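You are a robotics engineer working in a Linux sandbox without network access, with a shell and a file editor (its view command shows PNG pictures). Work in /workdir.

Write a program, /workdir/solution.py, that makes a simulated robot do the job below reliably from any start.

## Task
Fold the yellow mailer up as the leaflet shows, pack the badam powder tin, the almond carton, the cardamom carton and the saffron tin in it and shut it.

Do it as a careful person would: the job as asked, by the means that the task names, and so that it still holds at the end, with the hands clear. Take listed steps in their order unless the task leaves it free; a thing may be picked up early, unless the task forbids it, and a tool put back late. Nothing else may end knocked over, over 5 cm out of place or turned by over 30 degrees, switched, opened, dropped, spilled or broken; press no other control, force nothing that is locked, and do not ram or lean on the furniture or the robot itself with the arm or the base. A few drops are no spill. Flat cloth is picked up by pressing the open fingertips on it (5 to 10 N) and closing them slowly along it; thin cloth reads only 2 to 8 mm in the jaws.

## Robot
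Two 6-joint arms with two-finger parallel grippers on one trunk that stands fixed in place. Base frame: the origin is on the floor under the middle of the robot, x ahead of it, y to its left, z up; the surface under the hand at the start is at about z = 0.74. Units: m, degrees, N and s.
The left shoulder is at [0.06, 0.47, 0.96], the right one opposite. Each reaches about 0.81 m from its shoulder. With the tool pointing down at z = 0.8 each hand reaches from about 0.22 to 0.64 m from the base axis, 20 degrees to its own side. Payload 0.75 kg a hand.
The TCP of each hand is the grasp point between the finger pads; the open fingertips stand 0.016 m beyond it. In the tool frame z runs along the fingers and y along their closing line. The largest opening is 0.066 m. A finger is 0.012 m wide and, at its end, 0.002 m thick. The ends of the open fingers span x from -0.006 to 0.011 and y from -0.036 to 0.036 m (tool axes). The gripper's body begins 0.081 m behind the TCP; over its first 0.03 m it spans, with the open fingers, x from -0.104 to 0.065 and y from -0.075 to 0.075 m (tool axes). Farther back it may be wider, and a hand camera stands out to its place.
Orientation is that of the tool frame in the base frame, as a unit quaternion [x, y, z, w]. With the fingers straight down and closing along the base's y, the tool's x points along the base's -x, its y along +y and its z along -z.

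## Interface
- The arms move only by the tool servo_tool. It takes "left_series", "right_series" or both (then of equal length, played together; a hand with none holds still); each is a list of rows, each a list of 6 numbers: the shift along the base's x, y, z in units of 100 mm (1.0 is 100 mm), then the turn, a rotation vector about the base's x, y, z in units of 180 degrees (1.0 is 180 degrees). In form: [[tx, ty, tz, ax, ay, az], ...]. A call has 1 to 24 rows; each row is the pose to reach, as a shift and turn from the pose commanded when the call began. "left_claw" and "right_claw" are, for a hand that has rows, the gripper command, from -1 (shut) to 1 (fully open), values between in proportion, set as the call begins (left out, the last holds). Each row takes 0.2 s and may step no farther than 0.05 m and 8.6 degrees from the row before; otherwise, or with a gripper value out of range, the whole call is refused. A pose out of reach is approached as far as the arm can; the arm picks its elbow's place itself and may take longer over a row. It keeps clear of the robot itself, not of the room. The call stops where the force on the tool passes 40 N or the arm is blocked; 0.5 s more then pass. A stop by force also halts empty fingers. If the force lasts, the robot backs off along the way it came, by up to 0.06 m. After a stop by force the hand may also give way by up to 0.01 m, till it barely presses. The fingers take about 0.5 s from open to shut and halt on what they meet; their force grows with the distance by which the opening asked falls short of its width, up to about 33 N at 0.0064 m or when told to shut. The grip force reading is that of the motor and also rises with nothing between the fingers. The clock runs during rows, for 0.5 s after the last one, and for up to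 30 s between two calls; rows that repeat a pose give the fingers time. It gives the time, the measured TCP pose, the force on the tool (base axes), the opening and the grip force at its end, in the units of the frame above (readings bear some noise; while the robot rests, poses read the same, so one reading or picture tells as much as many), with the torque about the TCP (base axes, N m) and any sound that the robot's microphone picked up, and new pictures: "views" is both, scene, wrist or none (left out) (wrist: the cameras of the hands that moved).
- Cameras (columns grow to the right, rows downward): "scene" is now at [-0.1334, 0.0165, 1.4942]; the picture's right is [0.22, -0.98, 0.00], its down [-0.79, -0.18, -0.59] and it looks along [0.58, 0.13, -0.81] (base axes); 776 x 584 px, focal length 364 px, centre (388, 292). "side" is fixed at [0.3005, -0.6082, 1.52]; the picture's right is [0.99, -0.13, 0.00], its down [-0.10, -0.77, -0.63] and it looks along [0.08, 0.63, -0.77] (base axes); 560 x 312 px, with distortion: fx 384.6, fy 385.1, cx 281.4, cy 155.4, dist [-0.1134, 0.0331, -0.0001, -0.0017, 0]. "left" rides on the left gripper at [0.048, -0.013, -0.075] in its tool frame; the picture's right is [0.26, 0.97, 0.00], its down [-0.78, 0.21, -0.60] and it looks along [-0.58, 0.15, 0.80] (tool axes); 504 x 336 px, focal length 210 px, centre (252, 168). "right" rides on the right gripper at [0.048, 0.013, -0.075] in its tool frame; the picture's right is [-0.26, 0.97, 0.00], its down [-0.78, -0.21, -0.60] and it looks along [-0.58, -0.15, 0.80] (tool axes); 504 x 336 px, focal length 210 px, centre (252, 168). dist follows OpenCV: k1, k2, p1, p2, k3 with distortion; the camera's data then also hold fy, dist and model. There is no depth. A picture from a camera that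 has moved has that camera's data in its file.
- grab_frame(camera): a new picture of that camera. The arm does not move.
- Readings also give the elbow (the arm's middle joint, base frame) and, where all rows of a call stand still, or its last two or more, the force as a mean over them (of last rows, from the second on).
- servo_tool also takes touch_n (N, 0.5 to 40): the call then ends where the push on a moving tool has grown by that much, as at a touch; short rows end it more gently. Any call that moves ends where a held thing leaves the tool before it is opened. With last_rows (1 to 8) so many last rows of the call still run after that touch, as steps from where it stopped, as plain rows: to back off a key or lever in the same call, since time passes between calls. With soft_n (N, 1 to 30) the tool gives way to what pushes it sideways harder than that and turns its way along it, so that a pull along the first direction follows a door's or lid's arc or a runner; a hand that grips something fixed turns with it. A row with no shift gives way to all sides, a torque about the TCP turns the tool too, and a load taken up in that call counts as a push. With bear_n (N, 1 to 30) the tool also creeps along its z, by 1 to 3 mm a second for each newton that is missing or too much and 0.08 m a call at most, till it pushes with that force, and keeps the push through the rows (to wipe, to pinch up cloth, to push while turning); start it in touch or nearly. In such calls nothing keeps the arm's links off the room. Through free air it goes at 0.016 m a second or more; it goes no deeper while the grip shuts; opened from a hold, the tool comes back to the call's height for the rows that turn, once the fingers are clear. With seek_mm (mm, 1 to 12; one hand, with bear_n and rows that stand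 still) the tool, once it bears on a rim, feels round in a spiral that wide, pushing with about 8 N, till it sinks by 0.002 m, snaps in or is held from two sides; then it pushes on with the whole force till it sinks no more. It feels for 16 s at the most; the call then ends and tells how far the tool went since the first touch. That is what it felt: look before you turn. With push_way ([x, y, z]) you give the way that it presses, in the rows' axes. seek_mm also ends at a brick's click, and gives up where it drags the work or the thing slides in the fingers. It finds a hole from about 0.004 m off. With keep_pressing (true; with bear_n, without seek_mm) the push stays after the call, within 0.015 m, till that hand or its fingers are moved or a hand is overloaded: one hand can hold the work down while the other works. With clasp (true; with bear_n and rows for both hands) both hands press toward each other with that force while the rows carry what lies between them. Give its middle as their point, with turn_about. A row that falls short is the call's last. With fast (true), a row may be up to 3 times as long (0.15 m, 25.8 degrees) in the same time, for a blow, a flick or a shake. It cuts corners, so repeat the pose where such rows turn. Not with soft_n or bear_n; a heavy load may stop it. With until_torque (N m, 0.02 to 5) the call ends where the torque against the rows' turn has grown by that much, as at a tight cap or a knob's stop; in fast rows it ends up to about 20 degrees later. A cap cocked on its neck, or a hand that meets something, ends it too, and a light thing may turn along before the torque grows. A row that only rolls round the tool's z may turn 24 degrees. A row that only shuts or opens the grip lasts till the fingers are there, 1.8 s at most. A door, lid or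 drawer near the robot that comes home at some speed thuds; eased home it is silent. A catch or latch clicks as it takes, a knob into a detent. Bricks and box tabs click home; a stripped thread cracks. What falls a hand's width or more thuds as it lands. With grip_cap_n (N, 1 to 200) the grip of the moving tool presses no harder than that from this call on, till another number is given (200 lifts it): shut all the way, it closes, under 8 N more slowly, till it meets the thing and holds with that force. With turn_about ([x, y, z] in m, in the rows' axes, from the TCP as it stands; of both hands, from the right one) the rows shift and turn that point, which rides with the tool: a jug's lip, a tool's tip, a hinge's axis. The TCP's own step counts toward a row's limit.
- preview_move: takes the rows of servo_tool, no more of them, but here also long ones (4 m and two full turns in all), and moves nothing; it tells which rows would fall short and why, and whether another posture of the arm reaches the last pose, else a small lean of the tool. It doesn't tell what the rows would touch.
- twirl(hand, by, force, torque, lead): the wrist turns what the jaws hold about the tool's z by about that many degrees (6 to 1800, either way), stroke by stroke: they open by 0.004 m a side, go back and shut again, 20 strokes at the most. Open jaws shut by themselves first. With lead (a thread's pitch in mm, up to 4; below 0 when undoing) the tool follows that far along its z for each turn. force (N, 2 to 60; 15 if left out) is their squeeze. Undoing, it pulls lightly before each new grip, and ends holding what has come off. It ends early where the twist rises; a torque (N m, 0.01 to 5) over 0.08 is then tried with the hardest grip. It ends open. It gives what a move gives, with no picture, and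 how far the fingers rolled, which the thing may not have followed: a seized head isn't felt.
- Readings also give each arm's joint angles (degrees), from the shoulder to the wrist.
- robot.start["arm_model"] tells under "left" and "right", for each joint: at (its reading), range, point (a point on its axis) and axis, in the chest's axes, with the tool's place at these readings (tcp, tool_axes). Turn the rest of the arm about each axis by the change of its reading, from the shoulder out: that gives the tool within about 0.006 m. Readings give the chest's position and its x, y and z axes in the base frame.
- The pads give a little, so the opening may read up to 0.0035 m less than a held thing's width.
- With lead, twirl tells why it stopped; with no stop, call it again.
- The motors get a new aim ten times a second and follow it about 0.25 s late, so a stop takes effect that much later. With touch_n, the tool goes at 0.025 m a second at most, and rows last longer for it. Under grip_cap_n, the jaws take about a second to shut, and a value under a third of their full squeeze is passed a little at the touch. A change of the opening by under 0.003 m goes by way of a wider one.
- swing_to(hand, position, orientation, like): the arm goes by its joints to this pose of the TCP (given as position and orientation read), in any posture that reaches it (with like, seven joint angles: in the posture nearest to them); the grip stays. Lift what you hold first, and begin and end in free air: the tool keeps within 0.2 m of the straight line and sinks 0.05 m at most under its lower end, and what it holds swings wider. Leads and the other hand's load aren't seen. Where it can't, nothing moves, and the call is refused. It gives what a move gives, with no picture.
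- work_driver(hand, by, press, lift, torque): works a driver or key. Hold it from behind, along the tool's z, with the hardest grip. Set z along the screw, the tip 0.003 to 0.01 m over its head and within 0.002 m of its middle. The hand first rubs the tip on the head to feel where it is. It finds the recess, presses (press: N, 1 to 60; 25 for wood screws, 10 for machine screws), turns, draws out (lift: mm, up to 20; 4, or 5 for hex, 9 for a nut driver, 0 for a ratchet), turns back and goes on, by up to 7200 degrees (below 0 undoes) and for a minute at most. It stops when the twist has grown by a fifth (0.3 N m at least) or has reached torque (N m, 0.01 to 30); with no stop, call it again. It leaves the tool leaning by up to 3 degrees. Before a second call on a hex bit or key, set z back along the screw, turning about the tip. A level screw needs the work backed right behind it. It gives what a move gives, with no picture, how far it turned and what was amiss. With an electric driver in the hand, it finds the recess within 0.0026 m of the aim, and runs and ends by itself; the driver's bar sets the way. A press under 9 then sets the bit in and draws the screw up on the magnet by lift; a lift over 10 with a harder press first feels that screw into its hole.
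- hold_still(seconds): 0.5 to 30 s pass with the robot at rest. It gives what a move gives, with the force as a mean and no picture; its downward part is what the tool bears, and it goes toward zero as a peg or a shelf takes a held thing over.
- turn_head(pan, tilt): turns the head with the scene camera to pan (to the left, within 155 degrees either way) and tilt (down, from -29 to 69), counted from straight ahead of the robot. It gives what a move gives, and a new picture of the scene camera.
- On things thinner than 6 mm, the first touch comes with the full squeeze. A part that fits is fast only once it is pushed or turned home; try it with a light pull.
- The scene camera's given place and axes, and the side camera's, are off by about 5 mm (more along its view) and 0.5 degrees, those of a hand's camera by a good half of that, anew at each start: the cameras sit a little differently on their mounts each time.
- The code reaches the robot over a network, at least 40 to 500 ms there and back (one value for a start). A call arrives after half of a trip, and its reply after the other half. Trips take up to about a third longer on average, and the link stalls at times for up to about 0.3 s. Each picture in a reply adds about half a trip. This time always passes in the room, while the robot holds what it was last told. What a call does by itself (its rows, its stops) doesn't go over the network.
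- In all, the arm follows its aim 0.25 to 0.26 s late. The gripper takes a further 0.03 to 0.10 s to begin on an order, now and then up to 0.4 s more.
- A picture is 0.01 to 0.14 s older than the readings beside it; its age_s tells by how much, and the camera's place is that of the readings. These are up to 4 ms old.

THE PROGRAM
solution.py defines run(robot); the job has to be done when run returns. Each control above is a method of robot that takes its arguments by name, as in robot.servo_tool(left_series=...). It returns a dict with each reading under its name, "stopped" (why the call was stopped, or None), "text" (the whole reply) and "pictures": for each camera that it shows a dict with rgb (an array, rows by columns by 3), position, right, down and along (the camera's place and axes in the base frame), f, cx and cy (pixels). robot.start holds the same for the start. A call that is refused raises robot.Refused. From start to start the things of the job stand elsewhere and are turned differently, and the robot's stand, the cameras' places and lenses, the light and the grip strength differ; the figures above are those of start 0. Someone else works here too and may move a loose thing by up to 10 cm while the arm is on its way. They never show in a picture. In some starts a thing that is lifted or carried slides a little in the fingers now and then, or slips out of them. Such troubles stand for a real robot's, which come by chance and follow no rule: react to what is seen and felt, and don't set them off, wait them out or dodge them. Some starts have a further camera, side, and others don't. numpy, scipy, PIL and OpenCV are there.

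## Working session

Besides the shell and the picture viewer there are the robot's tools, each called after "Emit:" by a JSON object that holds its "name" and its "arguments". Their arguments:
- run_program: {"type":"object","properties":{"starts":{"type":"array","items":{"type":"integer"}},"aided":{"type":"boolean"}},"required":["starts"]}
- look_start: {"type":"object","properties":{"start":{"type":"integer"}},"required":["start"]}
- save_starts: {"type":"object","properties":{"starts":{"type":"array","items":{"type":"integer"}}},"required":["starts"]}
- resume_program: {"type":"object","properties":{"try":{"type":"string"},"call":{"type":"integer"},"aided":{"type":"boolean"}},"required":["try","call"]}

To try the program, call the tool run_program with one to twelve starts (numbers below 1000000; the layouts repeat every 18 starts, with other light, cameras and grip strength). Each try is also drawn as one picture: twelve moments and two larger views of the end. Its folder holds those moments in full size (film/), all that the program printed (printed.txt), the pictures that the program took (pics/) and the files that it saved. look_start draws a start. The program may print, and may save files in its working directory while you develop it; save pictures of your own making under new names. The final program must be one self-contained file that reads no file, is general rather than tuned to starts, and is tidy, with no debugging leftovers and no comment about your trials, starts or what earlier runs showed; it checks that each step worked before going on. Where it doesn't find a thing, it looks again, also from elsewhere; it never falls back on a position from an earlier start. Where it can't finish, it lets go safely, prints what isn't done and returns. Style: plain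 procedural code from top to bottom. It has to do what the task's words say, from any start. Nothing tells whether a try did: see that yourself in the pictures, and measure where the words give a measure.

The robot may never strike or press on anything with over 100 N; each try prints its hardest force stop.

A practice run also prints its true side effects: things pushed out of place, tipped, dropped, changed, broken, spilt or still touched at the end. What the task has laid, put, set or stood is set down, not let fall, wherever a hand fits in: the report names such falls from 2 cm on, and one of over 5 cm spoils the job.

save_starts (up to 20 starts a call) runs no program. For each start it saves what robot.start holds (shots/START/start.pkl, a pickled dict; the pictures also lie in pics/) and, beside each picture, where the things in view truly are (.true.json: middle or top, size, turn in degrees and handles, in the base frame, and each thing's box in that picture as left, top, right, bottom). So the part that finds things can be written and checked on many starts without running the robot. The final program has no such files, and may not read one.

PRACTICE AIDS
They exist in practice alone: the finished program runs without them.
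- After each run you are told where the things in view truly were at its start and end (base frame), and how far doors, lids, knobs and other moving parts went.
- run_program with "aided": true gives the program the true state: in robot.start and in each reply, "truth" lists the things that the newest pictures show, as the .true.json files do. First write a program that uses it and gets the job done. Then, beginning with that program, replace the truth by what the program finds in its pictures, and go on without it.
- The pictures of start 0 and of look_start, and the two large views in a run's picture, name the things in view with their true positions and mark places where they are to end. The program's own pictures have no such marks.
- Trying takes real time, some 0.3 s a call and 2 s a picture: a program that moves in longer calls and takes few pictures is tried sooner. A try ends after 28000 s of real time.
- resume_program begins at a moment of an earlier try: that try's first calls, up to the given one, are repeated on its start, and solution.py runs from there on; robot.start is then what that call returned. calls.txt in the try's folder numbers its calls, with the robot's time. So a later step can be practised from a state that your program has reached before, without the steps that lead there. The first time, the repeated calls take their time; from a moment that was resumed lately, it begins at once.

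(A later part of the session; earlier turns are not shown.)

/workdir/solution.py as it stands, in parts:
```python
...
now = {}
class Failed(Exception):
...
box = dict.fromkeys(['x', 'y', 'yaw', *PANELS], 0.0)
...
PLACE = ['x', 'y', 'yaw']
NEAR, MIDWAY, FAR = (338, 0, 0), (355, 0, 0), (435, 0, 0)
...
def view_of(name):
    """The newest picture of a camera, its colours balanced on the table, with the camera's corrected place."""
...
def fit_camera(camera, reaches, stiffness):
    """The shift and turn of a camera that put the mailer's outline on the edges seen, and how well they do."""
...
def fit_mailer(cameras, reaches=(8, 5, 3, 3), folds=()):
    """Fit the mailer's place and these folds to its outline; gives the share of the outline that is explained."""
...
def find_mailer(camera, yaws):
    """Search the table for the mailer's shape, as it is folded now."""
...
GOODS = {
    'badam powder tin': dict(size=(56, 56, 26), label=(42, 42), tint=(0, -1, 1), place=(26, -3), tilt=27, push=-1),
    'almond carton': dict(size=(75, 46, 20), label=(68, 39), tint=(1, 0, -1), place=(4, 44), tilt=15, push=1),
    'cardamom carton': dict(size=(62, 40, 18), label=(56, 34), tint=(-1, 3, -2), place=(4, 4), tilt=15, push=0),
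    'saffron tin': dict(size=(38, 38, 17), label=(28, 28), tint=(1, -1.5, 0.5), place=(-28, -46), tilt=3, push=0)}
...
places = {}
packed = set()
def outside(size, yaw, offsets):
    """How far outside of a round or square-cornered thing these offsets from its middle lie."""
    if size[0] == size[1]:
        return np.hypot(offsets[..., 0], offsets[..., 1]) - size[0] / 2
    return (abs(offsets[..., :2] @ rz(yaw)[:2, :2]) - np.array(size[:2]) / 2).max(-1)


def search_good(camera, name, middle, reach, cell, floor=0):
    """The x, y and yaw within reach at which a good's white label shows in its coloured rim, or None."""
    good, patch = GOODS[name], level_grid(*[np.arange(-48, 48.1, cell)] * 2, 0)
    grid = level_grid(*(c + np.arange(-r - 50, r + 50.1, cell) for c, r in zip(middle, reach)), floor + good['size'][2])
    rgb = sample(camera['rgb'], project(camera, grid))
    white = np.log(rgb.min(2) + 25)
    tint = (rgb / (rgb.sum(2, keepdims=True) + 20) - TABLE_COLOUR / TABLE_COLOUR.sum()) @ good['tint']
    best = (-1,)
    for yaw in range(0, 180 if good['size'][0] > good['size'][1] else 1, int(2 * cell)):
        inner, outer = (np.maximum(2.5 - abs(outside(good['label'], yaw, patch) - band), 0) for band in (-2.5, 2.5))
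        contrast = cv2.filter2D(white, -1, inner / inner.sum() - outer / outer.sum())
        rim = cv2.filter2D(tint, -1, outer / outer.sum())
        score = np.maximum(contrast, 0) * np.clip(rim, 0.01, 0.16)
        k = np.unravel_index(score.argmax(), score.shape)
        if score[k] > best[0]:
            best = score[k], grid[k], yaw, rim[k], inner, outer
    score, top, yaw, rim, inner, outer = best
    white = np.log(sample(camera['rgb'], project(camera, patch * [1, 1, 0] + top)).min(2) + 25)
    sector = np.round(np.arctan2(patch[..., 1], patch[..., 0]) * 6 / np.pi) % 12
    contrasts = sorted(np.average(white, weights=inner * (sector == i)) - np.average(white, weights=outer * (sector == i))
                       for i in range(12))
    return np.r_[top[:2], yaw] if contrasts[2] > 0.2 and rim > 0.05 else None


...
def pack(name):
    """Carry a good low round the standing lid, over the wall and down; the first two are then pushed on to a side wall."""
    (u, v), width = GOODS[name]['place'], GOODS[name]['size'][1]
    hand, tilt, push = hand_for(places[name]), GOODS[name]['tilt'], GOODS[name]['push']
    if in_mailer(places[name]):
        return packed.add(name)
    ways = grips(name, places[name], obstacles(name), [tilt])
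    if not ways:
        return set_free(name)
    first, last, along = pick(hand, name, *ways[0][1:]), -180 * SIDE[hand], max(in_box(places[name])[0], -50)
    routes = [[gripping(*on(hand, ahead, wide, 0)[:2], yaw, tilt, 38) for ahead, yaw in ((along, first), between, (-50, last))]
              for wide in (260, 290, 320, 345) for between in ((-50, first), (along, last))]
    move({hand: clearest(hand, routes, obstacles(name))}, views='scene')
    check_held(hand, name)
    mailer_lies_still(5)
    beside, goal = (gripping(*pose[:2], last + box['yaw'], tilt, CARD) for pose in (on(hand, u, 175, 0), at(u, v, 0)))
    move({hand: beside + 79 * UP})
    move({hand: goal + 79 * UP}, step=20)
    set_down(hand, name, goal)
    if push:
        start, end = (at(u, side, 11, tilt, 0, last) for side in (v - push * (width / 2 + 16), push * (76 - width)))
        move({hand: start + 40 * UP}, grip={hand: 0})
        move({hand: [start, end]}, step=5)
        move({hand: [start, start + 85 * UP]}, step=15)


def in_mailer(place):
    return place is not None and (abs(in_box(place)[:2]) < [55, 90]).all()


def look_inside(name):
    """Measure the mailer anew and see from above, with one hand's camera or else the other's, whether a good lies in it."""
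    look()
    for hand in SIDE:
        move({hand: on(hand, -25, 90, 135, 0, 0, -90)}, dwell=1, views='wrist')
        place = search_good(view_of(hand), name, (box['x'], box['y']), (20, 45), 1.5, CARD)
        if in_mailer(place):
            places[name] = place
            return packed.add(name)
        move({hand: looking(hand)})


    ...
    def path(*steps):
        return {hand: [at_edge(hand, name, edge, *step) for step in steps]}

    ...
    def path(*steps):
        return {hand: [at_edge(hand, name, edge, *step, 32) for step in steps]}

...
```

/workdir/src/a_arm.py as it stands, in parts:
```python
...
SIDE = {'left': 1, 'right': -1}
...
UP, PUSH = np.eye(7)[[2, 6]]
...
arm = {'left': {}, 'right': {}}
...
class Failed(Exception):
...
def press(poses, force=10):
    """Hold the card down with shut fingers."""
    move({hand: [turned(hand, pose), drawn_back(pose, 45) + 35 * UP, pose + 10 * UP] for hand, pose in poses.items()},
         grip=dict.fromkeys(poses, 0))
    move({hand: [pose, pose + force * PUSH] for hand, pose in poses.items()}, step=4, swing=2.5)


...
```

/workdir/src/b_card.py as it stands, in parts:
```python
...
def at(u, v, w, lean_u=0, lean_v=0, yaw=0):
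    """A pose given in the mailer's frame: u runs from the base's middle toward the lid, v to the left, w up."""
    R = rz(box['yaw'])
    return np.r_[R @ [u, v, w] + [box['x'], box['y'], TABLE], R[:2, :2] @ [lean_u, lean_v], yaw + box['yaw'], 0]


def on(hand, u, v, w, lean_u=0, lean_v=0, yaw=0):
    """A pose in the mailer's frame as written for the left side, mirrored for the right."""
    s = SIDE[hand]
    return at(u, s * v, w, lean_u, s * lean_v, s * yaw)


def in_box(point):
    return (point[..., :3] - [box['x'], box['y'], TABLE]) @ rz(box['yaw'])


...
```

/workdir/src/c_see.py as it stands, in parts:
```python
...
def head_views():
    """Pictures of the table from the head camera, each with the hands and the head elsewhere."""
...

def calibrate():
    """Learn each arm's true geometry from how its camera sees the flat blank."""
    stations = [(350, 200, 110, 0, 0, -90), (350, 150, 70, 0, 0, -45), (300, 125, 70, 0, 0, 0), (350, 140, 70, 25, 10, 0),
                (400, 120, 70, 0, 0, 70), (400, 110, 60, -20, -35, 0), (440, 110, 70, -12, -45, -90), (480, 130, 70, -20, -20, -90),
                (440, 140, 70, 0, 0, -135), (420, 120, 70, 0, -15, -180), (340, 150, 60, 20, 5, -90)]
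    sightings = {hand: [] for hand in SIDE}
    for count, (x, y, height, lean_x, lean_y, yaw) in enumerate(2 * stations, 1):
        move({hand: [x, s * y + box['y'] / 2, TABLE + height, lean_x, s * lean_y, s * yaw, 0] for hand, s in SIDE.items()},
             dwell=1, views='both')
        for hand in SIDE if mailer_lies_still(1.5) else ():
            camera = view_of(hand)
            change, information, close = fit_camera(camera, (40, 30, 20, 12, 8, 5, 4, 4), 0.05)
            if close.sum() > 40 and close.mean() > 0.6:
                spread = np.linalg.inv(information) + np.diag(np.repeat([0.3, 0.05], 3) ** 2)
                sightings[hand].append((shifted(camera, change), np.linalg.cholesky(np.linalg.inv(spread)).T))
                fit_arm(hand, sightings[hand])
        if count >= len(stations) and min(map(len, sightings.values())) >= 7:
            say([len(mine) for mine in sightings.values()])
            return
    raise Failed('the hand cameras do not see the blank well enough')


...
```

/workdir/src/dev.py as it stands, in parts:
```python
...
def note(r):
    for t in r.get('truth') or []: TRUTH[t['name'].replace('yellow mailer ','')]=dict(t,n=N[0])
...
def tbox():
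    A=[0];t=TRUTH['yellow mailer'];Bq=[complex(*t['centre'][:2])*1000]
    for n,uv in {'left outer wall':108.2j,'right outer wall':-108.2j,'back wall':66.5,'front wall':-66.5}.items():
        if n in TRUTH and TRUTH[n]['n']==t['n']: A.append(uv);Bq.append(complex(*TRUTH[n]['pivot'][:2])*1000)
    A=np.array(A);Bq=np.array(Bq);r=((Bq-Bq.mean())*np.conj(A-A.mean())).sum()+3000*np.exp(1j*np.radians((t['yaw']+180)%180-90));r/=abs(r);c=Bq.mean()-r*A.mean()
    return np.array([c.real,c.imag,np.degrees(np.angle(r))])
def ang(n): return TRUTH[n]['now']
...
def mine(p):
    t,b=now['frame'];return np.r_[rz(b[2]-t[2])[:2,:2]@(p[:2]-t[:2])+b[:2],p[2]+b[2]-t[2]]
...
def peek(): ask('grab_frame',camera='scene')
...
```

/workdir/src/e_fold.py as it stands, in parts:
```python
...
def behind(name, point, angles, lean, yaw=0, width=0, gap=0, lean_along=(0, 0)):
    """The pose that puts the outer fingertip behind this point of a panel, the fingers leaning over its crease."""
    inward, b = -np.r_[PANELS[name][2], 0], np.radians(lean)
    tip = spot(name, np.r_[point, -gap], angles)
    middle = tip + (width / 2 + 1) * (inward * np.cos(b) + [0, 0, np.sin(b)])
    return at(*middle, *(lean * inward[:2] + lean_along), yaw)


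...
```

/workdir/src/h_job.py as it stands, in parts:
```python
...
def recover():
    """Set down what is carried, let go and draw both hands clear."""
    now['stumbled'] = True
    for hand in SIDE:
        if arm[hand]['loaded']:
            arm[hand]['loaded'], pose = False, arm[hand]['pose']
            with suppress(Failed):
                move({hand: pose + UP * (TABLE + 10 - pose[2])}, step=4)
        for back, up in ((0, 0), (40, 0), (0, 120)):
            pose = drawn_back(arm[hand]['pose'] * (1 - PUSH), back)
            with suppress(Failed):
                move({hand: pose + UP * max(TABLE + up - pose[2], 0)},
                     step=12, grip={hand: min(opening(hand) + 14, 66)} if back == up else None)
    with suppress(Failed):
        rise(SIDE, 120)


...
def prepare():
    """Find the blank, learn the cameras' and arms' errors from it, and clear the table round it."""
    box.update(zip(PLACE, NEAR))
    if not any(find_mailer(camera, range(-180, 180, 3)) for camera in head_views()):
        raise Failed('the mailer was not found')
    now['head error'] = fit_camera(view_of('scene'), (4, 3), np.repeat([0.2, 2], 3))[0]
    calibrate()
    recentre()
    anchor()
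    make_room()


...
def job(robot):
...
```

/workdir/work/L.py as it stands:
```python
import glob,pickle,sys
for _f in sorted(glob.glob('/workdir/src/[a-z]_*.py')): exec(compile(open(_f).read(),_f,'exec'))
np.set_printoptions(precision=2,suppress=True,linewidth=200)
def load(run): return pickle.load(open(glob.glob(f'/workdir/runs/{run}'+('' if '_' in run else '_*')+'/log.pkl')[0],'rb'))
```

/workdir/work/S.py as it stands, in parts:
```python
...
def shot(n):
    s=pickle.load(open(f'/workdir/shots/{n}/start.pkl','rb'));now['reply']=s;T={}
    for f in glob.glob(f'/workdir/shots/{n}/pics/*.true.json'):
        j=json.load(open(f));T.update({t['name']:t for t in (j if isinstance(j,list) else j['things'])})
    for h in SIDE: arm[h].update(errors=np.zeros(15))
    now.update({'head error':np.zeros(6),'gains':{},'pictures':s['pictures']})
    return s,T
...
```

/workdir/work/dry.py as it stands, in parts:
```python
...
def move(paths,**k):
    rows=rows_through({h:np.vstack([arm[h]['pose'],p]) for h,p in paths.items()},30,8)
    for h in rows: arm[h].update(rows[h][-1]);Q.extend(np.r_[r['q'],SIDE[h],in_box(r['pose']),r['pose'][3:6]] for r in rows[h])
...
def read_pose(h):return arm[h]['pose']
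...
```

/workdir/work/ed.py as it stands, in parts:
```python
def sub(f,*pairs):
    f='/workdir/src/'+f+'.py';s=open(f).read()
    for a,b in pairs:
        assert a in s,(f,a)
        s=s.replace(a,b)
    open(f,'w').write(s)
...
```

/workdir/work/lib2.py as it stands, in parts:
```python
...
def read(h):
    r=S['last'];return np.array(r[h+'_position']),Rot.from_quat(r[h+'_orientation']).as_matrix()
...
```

View /workdir/work/a.png

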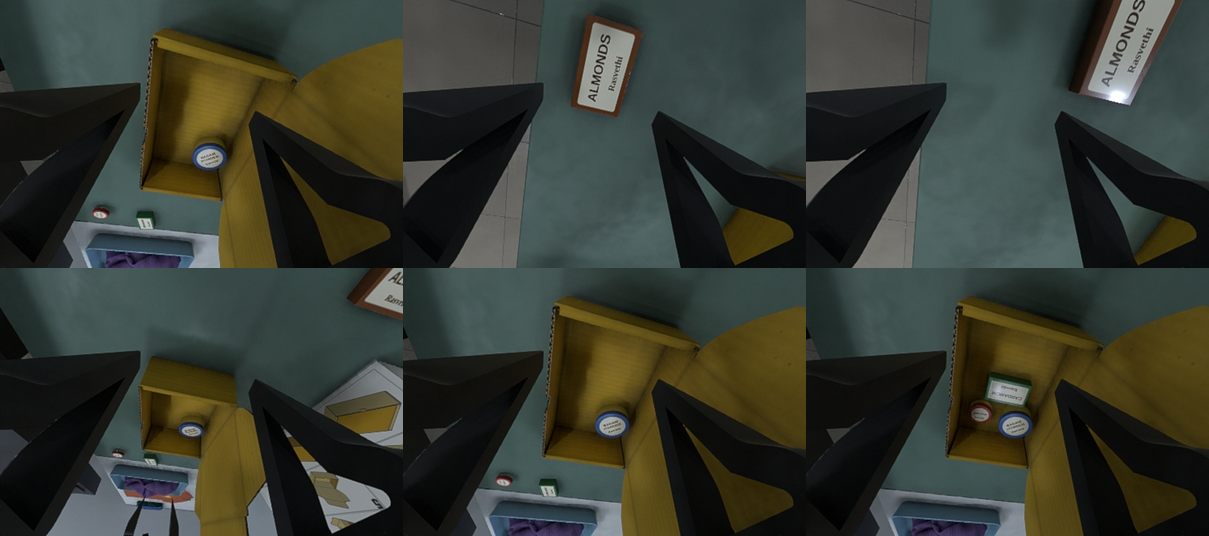

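View /workdir/work/b.png

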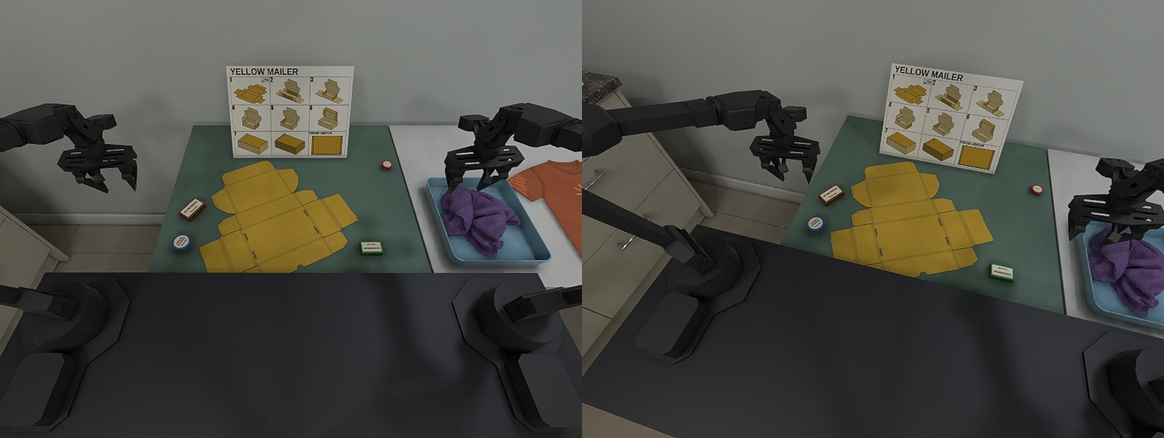

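```bash
cd /workdir && cat work/S.py; cat runs/094_start602/pics/004_scene.json; cat > work/t.py <<'E'
import sys,json;sys.path.insert(0,'.')
from solution import *
from PIL import Image
def pic(f):
    d=json.load(open(f+'.json'));d['rgb']=np.array(Image.open(f+'.png').convert('RGB'));return d
import glob
for run in sorted(glob.glob('runs/094_*')+glob.glob('runs/088_*')):
    now.update({'pictures':{},'gains':{},'head error':np.zeros(6)})
    for k in box: box[k]=0
    box.update(zip(PLACE,NEAR))
    now['pictures']['scene']=pic(run+'/pics/004_scene')
    c=view_of('scene');ok=find_mailer(c,range(-180,180,3));q=fit_mailer([c])
    ch,_,close=fit_camera(c,(4,3),np.repeat([0.2,2],3))
    print(run,ok,round(q,2),np.round([box[k] for k in PLACE]),ch.round(1),close.mean().round(2),len(close))
E
python3 work/t.py
```

```text
exec(open('/workdir/work/L.py').read())
import json
from PIL import Image
def shot(n):
    s=pickle.load(open(f'/workdir/shots/{n}/start.pkl','rb'));now['reply']=s;T={}
    for f in glob.glob(f'/workdir/shots/{n}/pics/*.true.json'):
        j=json.load(open(f));T.update({t['name']:t for t in (j if isinstance(j,list) else j['things'])})
    for h in SIDE: arm[h].update(errors=np.zeros(15))
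    now.update({'head error':np.zeros(6),'gains':{},'pictures':s['pictures']})
    return s,T
def sheet(ims,cols,path='/workdir/work/a.png'):
    h,w=ims[0].shape[:2];o=np.zeros((h*((len(ims)+cols-1)//cols),w*cols,3),np.uint8)
    for k,i in enumerate(ims): o[h*(k//cols):h*(k//cols+1),w*(k%cols):w*(k%cols+1)]=i if i.ndim==3 else i[...,None]
    Image.fromarray(o).save(path)
{"position": [-0.1318, -0.0001, 1.494], "right": [-0.0009, -1.0, 0.0], "down": [-0.8093, 0.0007, -0.5873], "along": [0.5873, -0.0005, -0.8093], "f": 386.2, "cx": 388.0, "cy": 292.0, "age_s": 0.129}runs/088_start413 True 0.82 [338.  -9.  -8.] [11.5 -2.8 -6.7  0.2  0.3  0. ] 1.0 259
runs/088_start500 True 1.0 [327.   3.  26.] [-6.8 -1.1 -3.6  0.1 -0.5  0. ] 1.0 267Traceback (most recent call last):
  File "/workdir/work/t.py", line 11, in <module>
    now['pictures']['scene']=pic(run+'/pics/004_scene')
                             ~~~^^^^^^^^^^^^^^^^^^^^^^^
  File "/workdir/work/t.py", line 5, in pic
    d=json.load(open(f+'.json'));d['rgb']=np.array(Image.open(f+'.png').convert('RGB'));return d
                ~~~~^^^^^^^^^^^
FileNotFoundError: [Errno 2] No such file or directory: 'runs/088_start501/pics/004_scene.json'
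```

```bash
cd /workdir && sed -i "s#pic(run+'/pics/004_scene')#pic(sorted(glob.glob(run+'/pics/*_scene.png'))[1][:-4])#" work/t.py && python3 work/t.py
```

```text
runs/088_start413 True 0.82 [338.  -9.  -8.] [11.5 -2.8 -6.7  0.2  0.3  0. ] 1.0 259
runs/088_start500 True 1.0 [327.   3.  26.] [-6.8 -1.1 -3.6  0.1 -0.5  0. ] 1.0 267
runs/088_start501 True 1.0 [313.  -3.  21.] [-0.3  0.5  1.2 -0.   0.  -0. ] 1.0 252
runs/088_start502 True 0.98 [337.  33.  22.] [ 2.9 10.  -5.2 -0.5 -0.  -0.3] 1.0 266
runs/088_start503 True 1.0 [323. -10.  -8.] [-2.3 -9.8 -1.4  0.5 -0.2  0.3] 1.0 260
runs/088_start504 True 0.99 [304. -42.  15.] [-2.3 -0.1 -7.3 -0.  -0.4  0. ] 1.0 245
runs/088_start505 True 0.96 [328. -24.  -0.] [-1.1  2.5 -8.6 -0.1 -0.4 -0.1] 1.0 263
runs/088_start506 True 0.93 [314.  31. -26.] [ 1.8  9.8 -6.1 -0.5 -0.1 -0.2] 0.99 259
runs/088_start507 True 1.0 [310.  35. -17.] [ -5.  -12.4  -6.1   0.7  -0.5   0.3] 1.0 254
runs/088_start508 True 1.0 [306.  14.   2.] [ 0.3  7.1 -2.8 -0.4 -0.1 -0.2] 1.0 256
runs/088_start509 True 1.0 [328. -77. -30.] [ 0.7  4.7  4.2 -0.2  0.2 -0.1] 0.99 257
runs/088_start510 True 1.0 [303. -22.  12.] [-3.  -5.9 -6.6  0.3 -0.4  0.2] 1.0 246
runs/094_start601 True 1.0 [318. -40. -14.] [-0.8  1.4  0.8 -0.1 -0.  -0. ] 1.0 250
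runs/094_start602 False 0.45 [362.  27.  26.] [17.8 -1.4 -9.5 -0.   0.4  0.1] 0.99 274
runs/094_start603 True 0.99 [295. -85.  18.] [-6.7 -5.7 -9.1  0.2 -0.6  0.2] 1.0 246
runs/094_start604 True 0.97 [305. -92.  -7.] [ 6.3 -5.7 -2.9  0.2  0.2  0.2] 0.99 246
runs/094_start605 True 0.74 [317. -58.  15.] [  6.   -0.9 -11.1  -0.   -0.1  -0. ] 0.99 255
runs/094_start606 True 0.93 [320.  50.  -9.] [ -0.4  -1.5 -10.1   0.1  -0.4   0.1] 1.0 253
runs/094_start607 True 0.84 [318. -12.   8.] [ -0.6  -4.3 -13.4   0.1  -0.5   0.1] 1.0 263
runs/094_start608 True 0.85 [321.   3.  27.] [-11.8  -4.7  -0.5   0.3  -0.6   0.1] 1.0 271
runs/094_start609 True 0.97 [316.  -5.  21.] [ 5.6  0.2 -3.9 -0.   0.1 -0. ] 1.0 249
runs/094_start610 True 0.98 [342.  26.  22.] [ 9.7 -1.7 -2.   0.1  0.4  0. ] 0.99 262
runs/094_start611 True 0.81 [312.  10.  -8.] [  2.8   5.6 -15.6  -0.2  -0.5  -0.2] 1.0 260
runs/094_start612 True 0.99 [298. -42.  15.] [-2.6  6.9 -3.4 -0.4 -0.2 -0.2] 0.99 242
```

```bash
cd /workdir && cat work/seq.py; python3 work/seq.py 094_start607 094_start612 094_start610; P=runs/094_start605/pics; ls $P/*left.png | tail -6; grep -n "def in_box" -A4 src/b_card.py; grep -n "def at" -A10 src/b_card.py
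```

```text
import sys,glob,itertools
for d in sys.argv[1:]:
    L=[l.split() for l in open(f'/workdir/runs/{d}/calls.txt')]
    out=[]
    for k,g in itertools.groupby(L,key=lambda l:l[3]):
        g=list(g)
        out.append(str(len(g)) if k=='servo_tool' else {'swing_to':'S','hold_still':'H','turn_head':'t'}[k]+(g[0][0] if k!='turn_head' else ''))
    print(d,' '.join(out))
094_start607 S1 1 t 13 t 13 t 13 t 31 t 44 S123 29 S154 42 S198 37 H237 22 H260 24 H285 11 H297 11 H309 11 H321 5 t 52 t 51 t 21 t 21 t 18 t 25 H521 30 H552 3
094_start612 S1 1 t 13 t 13 t 13 t 31 t 44 S123 23 H148 22 H171 24 H196 11 H208 11 H220 11 H232 5 t 51 t 51 t 21 t 21 t 18 t 18 t 18 t 24 H468 30 H499 3
094_start610 S1 1 t 13 t 31 t 38 H89 22 H112 24 H137 11 H149 11 H161 11 H173 5 t 52 t 51 t 21 t 21 t 18 t 24 H372 30 H403 3
runs/094_start605/pics/411_left.png
runs/094_start605/pics/429_left.png
runs/094_start605/pics/430_left.png
runs/094_start605/pics/431_left.png
runs/094_start605/pics/446_left.png
runs/094_start605/pics/475_left.png
60:def in_box(point):
61-    return (point[..., :3] - [box['x'], box['y'], TABLE]) @ rz(box['yaw'])
62-
63-
64-def panel_frames(state):
48:def at(u, v, w, lean_u=0, lean_v=0, yaw=0):
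49-    """A pose given in the mailer's frame: u runs from the base's middle toward the lid, v to the left, w up."""
50-    R = rz(box['yaw'])
51-    return np.r_[R @ [u, v, w] + [box['x'], box['y'], TABLE], R[:2, :2] @ [lean_u, lean_v], yaw + box['yaw'], 0]
52-
53-
54-def on(hand, u, v, w, lean_u=0, lean_v=0, yaw=0):
55-    """A pose in the mailer's frame as written for the left side, mirrored for the right."""
56-    s = SIDE[hand]
57-    return at(u, s * v, w, lean_u, s * lean_v, s * yaw)
58-
```

```bash
cd /workdir && P=runs/094_start607/pics; ls $P/*left.png | xargs -n1 basename | tr '\n' ' '; sed -n '108,124p' runs/094_start607/calls.txt | tr '\n' ';'; echo; sed -n '140,155p' runs/094_start607/calls.txt | tr '\n' ';'; echo; sed -n '184,199p' runs/094_start607/calls.txt | tr '\n' ';'; echo;  sed -n '108,124p' runs/094_start612/calls.txt | tr '\n' ';'; echo; sed -n '78,90p' runs/094_start610/calls.txt | tr '\n' ';'
```

```text
000_left.png 005_left.png 006_left.png 007_left.png 008_left.png 009_left.png 010_left.png 011_left.png 012_left.png 013_left.png 014_left.png 015_left.png 022_left.png 023_left.png 065_left.png 075_left.png 092_left.png 104_left.png 113_left.png 128_left.png 147_left.png 154_left.png 161_left.png 179_left.png 186_left.png 193_left.png 200_left.png 207_left.png 224_left.png 231_left.png 238_left.png 245_left.png 252_left.png 265_left.png 276_left.png 292_left.png 303_left.png 316_left.png 329_left.png 342_left.png 355_left.png 376_left.png 402_left.png 408_left.png 429_left.png 454_left.png 460_left.png 464_left.png 465_left.png 480_left.png 481_left.png 486_left.png 487_left.png 502_left.png 503_left.png 521_left.png 522_left.png 540_left.png 541_left.png 542_left.png 557_left.png 586_left.png 108 294.6 s servo_tool;109 298.3 s servo_tool;110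 300.6 s servo_tool;111 303.2 s servo_tool;112 306.3 s servo_tool;113 310.6 s servo_tool;114 316.0 s servo_tool;115 320.0 s servo_tool;116 321.4 s servo_tool;117 322.9 s servo_tool;118 324.3 s servo_tool;119 325.2 s servo_tool;120 326.6 s servo_tool;121 328.7 s servo_tool;122 329.8 s servo_tool;123 330.7 s swing_to;124 331.6 s swing_to;
140 365.8 s servo_tool;141 368.1 s servo_tool;142 370.7 s servo_tool;143 373.8 s servo_tool;144 377.9 s servo_tool;145 383.3 s servo_tool;146 385.8 s servo_tool;147 386.6 s servo_tool;148 388.1 s servo_tool;149 389.4 s servo_tool;150 390.7 s servo_tool;151 392.2 s servo_tool;152 394.3 s servo_tool;153 395.4 s servo_tool;154 396.2 s swing_to;155 397.1 s swing_to;
184 456.3 s servo_tool;185 460.0 s servo_tool;186 462.5 s servo_tool;187 465.2 s servo_tool;188 468.2 s servo_tool;189 472.4 s servo_tool;190 473.8 s servo_tool;191 474.7 s servo_tool;192 476.1 s servo_tool;193 477.2 s servo_tool;194 478.5 s servo_tool;195 480.0 s servo_tool;196 482.1 s servo_tool;197 483.1 s servo_tool;198 484.0 s swing_to;199 484.9 s swing_to;
108 299.1 s servo_tool;109 302.9 s servo_tool;110 305.1 s servo_tool;111 307.9 s servo_tool;112 310.9 s servo_tool;113 315.1 s servo_tool;114 320.6 s servo_tool;115 324.2 s servo_tool;116 325.0 s servo_tool;117 326.4 s servo_tool;118 327.9 s servo_tool;119 328.8 s servo_tool;120 330.2 s servo_tool;121 332.3 s servo_tool;122 333.4 s servo_tool;123 334.2 s swing_to;124 335.1 s swing_to;
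78 221.6 s servo_tool;79 227.2 s servo_tool;80 228.4 s servo_tool;81 232.6 s servo_tool;82 235.0 s servo_tool;83 237.7 s servo_tool;84 240.7 s servo_tool;85 244.7 s servo_tool;86 250.2 s servo_tool;87 255.6 s servo_tool;88 257.9 s servo_tool;89 268.5 s hold_still;90 271.3 s servo_tool;
```

```bash
cd /workdir && cat work/ed.py; cat work/final.py; cat work/mk.sh work/full.sh; sed -n 1,60p src/b_card.py; grep -n "packed" src/*.py
```

```text
def sub(f,*pairs):
    f='/workdir/src/'+f+'.py';s=open(f).read()
    for a,b in pairs:
        assert a in s,(f,a)
        s=s.replace(a,b)
    open(f,'w').write(s)
def redef(f,text):
    import re
    f='/workdir/src/'+f+'.py';s=open(f).read()
    for block in re.split(r'(?m)^(?=def )',text):
        if not block.strip(): continue
        name=re.match(r'def (\w+)',block)[1];block=block.rstrip()+'\n\n\n'
        m=re.search(r'(?ms)^def %s\(.*?(?=^\S|\Z)'%name+'',s.replace('def '+name+'(','def '+name+'(',1))
        if m: s=s[:m.start()]+block+s[m.end():];last=m.start()+len(block)
        else:
            last=locals().get('last',len(s));s=s[:last]+block+s[last:];last+=len(block)
    open(f,'w').write(s)
def drop(f,*names):
    import re
    p=f'/workdir/src/{f}.py';s=open(p).read()
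    for n in names: s=re.sub(r'(?ms)^def %s\(.*?(?=^\S|\Z)'%n,'',s,count=1)
    open(p,'w').write(s)
import glob,re,ast
s=''.join(open(f).read().rstrip()+'\n\n\n' for f in sorted(glob.glob('/workdir/src/[a-z]_*.py')))
s=re.sub(r"(?m)^ *(say|mark|seen|sighted|anchor|goods)\(.*\)\n",'',s)
s=re.sub(r"(?m)^ *now\['match'\] = .*\n",'',s).replace("now['quality'] = ",'')
s=s.replace("except Failed as trouble:\n                recover()","except Failed:\n                recover()").replace('def job(robot)','def run(robot)')
ast.parse(s);open('/workdir/solution.py','w').write(s.rstrip()+'\n');print(s.count('\n'),'lines')
#!/bin/bash
# usage: work/mk.sh < main.py  : builds a development solution.py from src/
cd /workdir; cat src/[a-z]_*.py src/dev.py - > solution.py; python3 -c "import ast;ast.parse(open('solution.py').read())"
#!/bin/bash
/workdir/work/mk.sh <<'X'
def main(robot):
    note(robot.start);job(robot);ask('hold_still',seconds=30);peek();say('end')
X
# The mailer's shape

def panel_table():
    """Each panel's parent, a point of its crease, the way it extends from there, and its outline on the flat blank."""
    def both_halves(half):
        return half + [(u, -v) for u, v in half[::-1]]

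    ear = [(70, 104.8), (70, 166.2), (111, 166.2), (124, 142.5), (126.7, 104.8)]
    tabbed = [(-62.8, 178.1), (-60, 238.3), (-47, 238.3), (-46, 241), (-24, 241), (-23, 238.3)]
    panels = {
        'base': (None, (0, 0), (1, 0), both_halves([(-66.5, 108.2), (66.5, 108.2)])),
        'front wall': ('base', (-66.5, 0), (-1, 0), both_halves([(-119, 3), (-123, 8), (-129, 11), (-129, 104.8), (-66.5, 104.8)])),
        'back wall': ('base', (66.5, 0), (1, 0), both_halves([(66.5, 104.8), (129.1, 104.8)])),
        'lid': ('back wall', (129.1, 0), (1, 0), both_halves([(129.1, 96.8), (259.1, 96.8)])),
        'tuck flap': ('lid', (259.1, 0), (1, 0), both_halves([(259.1, 92), (295, 92), (305, 89.2), (312.2, 82), (315, 72)]))}
    for side, s in SIDE.items():
        for name, parent, outline in (
                ('front ear', 'front wall', [(-u, v) for u, v in ear[::-1]]),
                ('back ear', 'back wall', ear),
                ('lid wing', 'lid', [(132, 96.8), (133.3, 105), (141, 117.7), (160, 134.3), (186, 150), (233.5, 150), (252, 96.8)]),
                ('outer wall', 'base', [(-66.5, 108.2), (-66.5, 171.3), (66.5, 171.3), (66.5, 108.2)]),
                ('wall top', side + ' outer wall', [(-62.8, 171.3), (-62.8, 178.1), (62.8, 178.1), (62.8, 171.3)]),
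                ('inner wall', side + ' wall top', tabbed + [(-u, v) for u, v in tabbed[::-1]])):
            panels[f'{side} {name}'] = (parent, (0, s * outline[0][1]), (0, s), [(u, s * v) for u, v in outline[::s]])
    return panels


def rim_of(outline):
    """Points along an outline's longer edges, each on the lower face, on the upper face and a step further along."""
    corners, rim = np.c_[outline, np.zeros(len(outline))], []
    for a, b in zip(corners, np.roll(corners, -1, 0)):
        length = np.linalg.norm(b - a)
        n = int(length / 5) if length > 7.2 else 0
        rim += [a + (i + 0.5) / n * (b - a) + [[0, 0, 0], [0, 0, CARD], (b - a) / length] for i in range(n)]
    return np.array(rim)


CARD = 2.8
PANELS = panel_table()
RIMS = {name: rim_of(panel[3]) for name, panel in PANELS.items()}
CUT_EDGES = {name: rim[(rim[:, 0, :2] - PANELS[name][1]) @ PANELS[name][2] > 1] for name, rim in RIMS.items()
             if name.endswith(('ear', 'wing', 'flap', 'front wall', 'inner wall'))}
FACES = {name: np.array([[(u, v, w) for u, v in panel[3]] for w in (0, CARD)]) for name, panel in PANELS.items()}
box = dict.fromkeys(['x', 'y', 'yaw', *PANELS], 0.0)
locked = set()


def at(u, v, w, lean_u=0, lean_v=0, yaw=0):
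    """A pose given in the mailer's frame: u runs from the base's middle toward the lid, v to the left, w up."""
    R = rz(box['yaw'])
    return np.r_[R @ [u, v, w] + [box['x'], box['y'], TABLE], R[:2, :2] @ [lean_u, lean_v], yaw + box['yaw'], 0]


def on(hand, u, v, w, lean_u=0, lean_v=0, yaw=0):
    """A pose in the mailer's frame as written for the left side, mirrored for the right."""
    s = SIDE[hand]
    return at(u, s * v, w, lean_u, s * lean_v, s * yaw)


def in_box(point):
src/d_goods.py:10:packed = set()
src/d_goods.py:46:    """Find the goods that are not packed yet."""
src/d_goods.py:47:    names = [name for name in GOODS if name not in packed]
src/d_goods.py:220:    near = [other for other in GOODS if other not in packed | {name} and np.hypot(*(places[other] - places[name])[:2]) < 95]
src/d_goods.py:235:        return packed.add(name)
src/d_goods.py:269:            return packed.add(name)
src/dev.py:6:def snap(): return copy.deepcopy(dict(arm=arm,now={k:v for k,v in now.items() if k not in('robot','reply','pictures')},box=box,places=places,locked=locked,packed=packed))
src/dev.py:23:    arm.update(copy.deepcopy(st['arm']));now.update(copy.deepcopy(st['now']),robot=robot,reply=robot.start);box.update(copy.deepcopy(st['box']));places.update(st.get('places',{}));now['pictures']={};locked.update(st.get('locked',()));packed.update(st.get('packed',()))
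src/h_job.py:128:                lambda: look_inside(name), lambda: name in packed, 7)
src/h_job.py:147:        print('The mailer is folded, packed and shut.')
```

```bash
cd /workdir && python3 - <<'E'
exec(open('work/ed.py').read())
sub('d_goods',("packed = set()\n","carried = set()\npacked = {}\n"),
("    best = (-1,)\n","    vacant = np.all([outside(GOODS[other]['size'], yaw, in_box(grid) - [u, v, 0]) > 8 for other, (u, v, yaw) in packed.items()], 0)\n    best = (-1,)\n"),
("np.clip(rim, 0.01, 0.16)\n","np.clip(rim, 0.01, 0.16) * vacant\n"),
("other not in packed | {name} and","other not in (name, *packed) and"),
("""    if in_mailer(places[name]):
        return packed.add(name)
""","""    if note_if_packed(name, places[name]):
        return
"""),
("    move({hand: beside + 79 * UP})\n","    carried.add(name)\n    move({hand: beside + 79 * UP})\n"),
("""def in_mailer(place):
    return place is not None and (abs(in_box(place)[:2]) < [55, 90]).all()
""","""def note_if_packed(name, place):
    \"\"\"A good is packed once it has been carried to the mailer and is seen inside.\"\"\"
    if name in carried and place is not None and (abs(in_box(place)[:2]) < [55, 90]).all():
        places[name], packed[name] = place, (*in_box(place)[:2], place[2] - box['yaw'])
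    return name in packed
"""),
("    for hand in SIDE:\n        move({hand: on(hand, -25, 90","    for hand in SIDE if name in carried else ():\n        move({hand: on(hand, -25, 90"),
("""        if in_mailer(place):
            places[name] = place
            return packed.add(name)
""","""        if note_if_packed(name, place):
            return
"""))
sub('h_job',("""    box.update(zip(PLACE, NEAR))
    if not any(find_mailer(camera, range(-180, 180, 3)) for camera in head_views()):
        raise Failed('the mailer was not found')
    now['head error'] = fit_camera(view_of('scene'), (4, 3), np.repeat([0.2, 2], 3))[0]
""","    find_blank()\n"))
sub('c_see',("def calibrate():",'''def find_blank():
    """Find the flat blank, and from its known size the head camera's error."""
    box.update(zip(PLACE, NEAR))
    for camera in head_views():
        find_mailer(camera, range(-180, 180, 3))
        fit_mailer([view_of('scene')])
        error, information, close = fit_camera(view_of('scene'), (6, 4, 3), np.repeat([0.2, 2], 3))
        if close.sum() > 150 and close.mean() > 0.8:
            now['head error'] = error
            return
    raise Failed('the mailer was not found')


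def calibrate():'''))
sub('dev',("packed=packed))","packed=packed,carried=carried))"),("packed.update(st.get('packed',()))","packed.update(st.get('packed') or {});carried.update(st.get('carried',()))"))
E
grep -n in_mailer src/*.py; diff old/src_086/e_fold.py src/e_fold.py | grep -n -i -B2 -A12 "flat" | head -60; grep -h -A9 "MARK.*front wall" runs/086_start306/out.txt | cut -c1-170 | head -24
```

```text
16-<         press({'left': at(-77, 155, 4, 0, -20, -90)}, 3)
17-<         ask('hold_still', seconds=8)
18:<         say('flat', 'left')
19-<         rise(['left'], 70)
20-145c143
21-<     move({'left': [pushing(angle) for angle in np.linspace(90, 156, 6)]}, step=3)
22----
23->     move({'left': [pushing(angle) for angle in np.linspace(90, 154, 6)]}, step=1.2)
24-148c146
25-<     move({'left': [pushing(angle) for angle in np.linspace(156, 85, 6)]}, step=10)
26----
27->     move({'left': [pushing(angle) for angle in np.linspace(154, 85, 6)]}, step=10)
28-153a152
29->     """Lead the back wall far over by the lid's wing while the other hand holds the side flap down."""
30-174,177c173,181
MARK 109 the front wall does not stay up
116 left front ear lfe:39 | l off -1 2 0 F6 w2.4 
117 swung fw:36 lfe:44 | l off 0 1 1 F13 w1.7 
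122 LOOK q0.93 e[-1.5 -0.   0.2] ; fw:17 lfe:22 
MARK 122 the front wall does not stay up
127 flat fw:10 lfe:-1 | l off 0 -1 1 F14 w0.0 
130 under fw:13 lfe:7 | l off -3 1 -1 F17 w24.1 
131 90 fw:78 | l off -9 0 -7 F11 w24.9 
133 over fw:148 lfe:-29 rfe:-29 | l off -7 -3 5 F28 w24.8 
136 front fw:90 lfe:-21 rfe:-22 
137 LOOK q0.89 e[-1.2  0.3  0.4] ;  
MARK 137 the back wall does not stay up
MARK 137 the mailer is off its place
141 front wall  | r off 0 1 1 F8 w2.3 
```

```bash
cd /workdir; cat > work/fw3.py <<'E'
class Done(Exception): pass
def fold_front_wall():
    wall = 'front wall'
    def pushing(angle):
        lean, sideways = np.interp(angle, [25, 45, 110], [25, 30, 15]), np.interp(angle, [30, 90], [0, -20])
        return behind(wall, (np.interp(angle, [60, 90], [-117, -122]), 35), {wall: angle}, lean, -90, 24, 0, (0, sideways))
    def rep(t):
        T=TRUTH['yellow mailer'];r=now['reply']
        print(N[0],t,'fw%.0f lfe%.0f rfe%.0f low%.1f row%.1f'%tuple(ang(n) for n in('front wall','left front ear','right front ear','left outer wall','right outer wall')),(mine(tbox())-[box[k] for k in PLACE]).round(1),'z%.1f t%s'%(T['centre'][2]*1000-741.4,T['tilt']),
          *[x for h in SIDE for x in((in_box(read_pose(h))-in_box(arm[h]['pose'])).round().astype(int),np.round(r[h+'_wrist_force']).astype(int))])
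    press({'right': at(40, -20, 5, 3, 33, 90)}, 12);rep('held')
    under = [behind(wall, (u, 35), {}, 22, -90, 24, -height) for u, height in ((-134, 70), (-134, 25), (-130, 4), (-119, 5))]
    move({'left': under[:2]}, grip={'left': 24})
    move({'left': under[2:]}, step=3);rep('under')
    move({'left': [pushing(angle) for angle in np.linspace(25, 90, 5)]}, step=5, grip={'left': 24},views='scene');rep(90)
    for a in np.arange(95,156,6):
        try: move({'left': pushing(a)}, step=2)
        except Failed:
            rep('STOP');peek();raise Done
        rep(a)
    raise Done
def main(robot):
    note(robot.start)
    with suppress(Done): job(robot)
E
work/mk.sh < work/fw3.py
```

```text
(no output)
```

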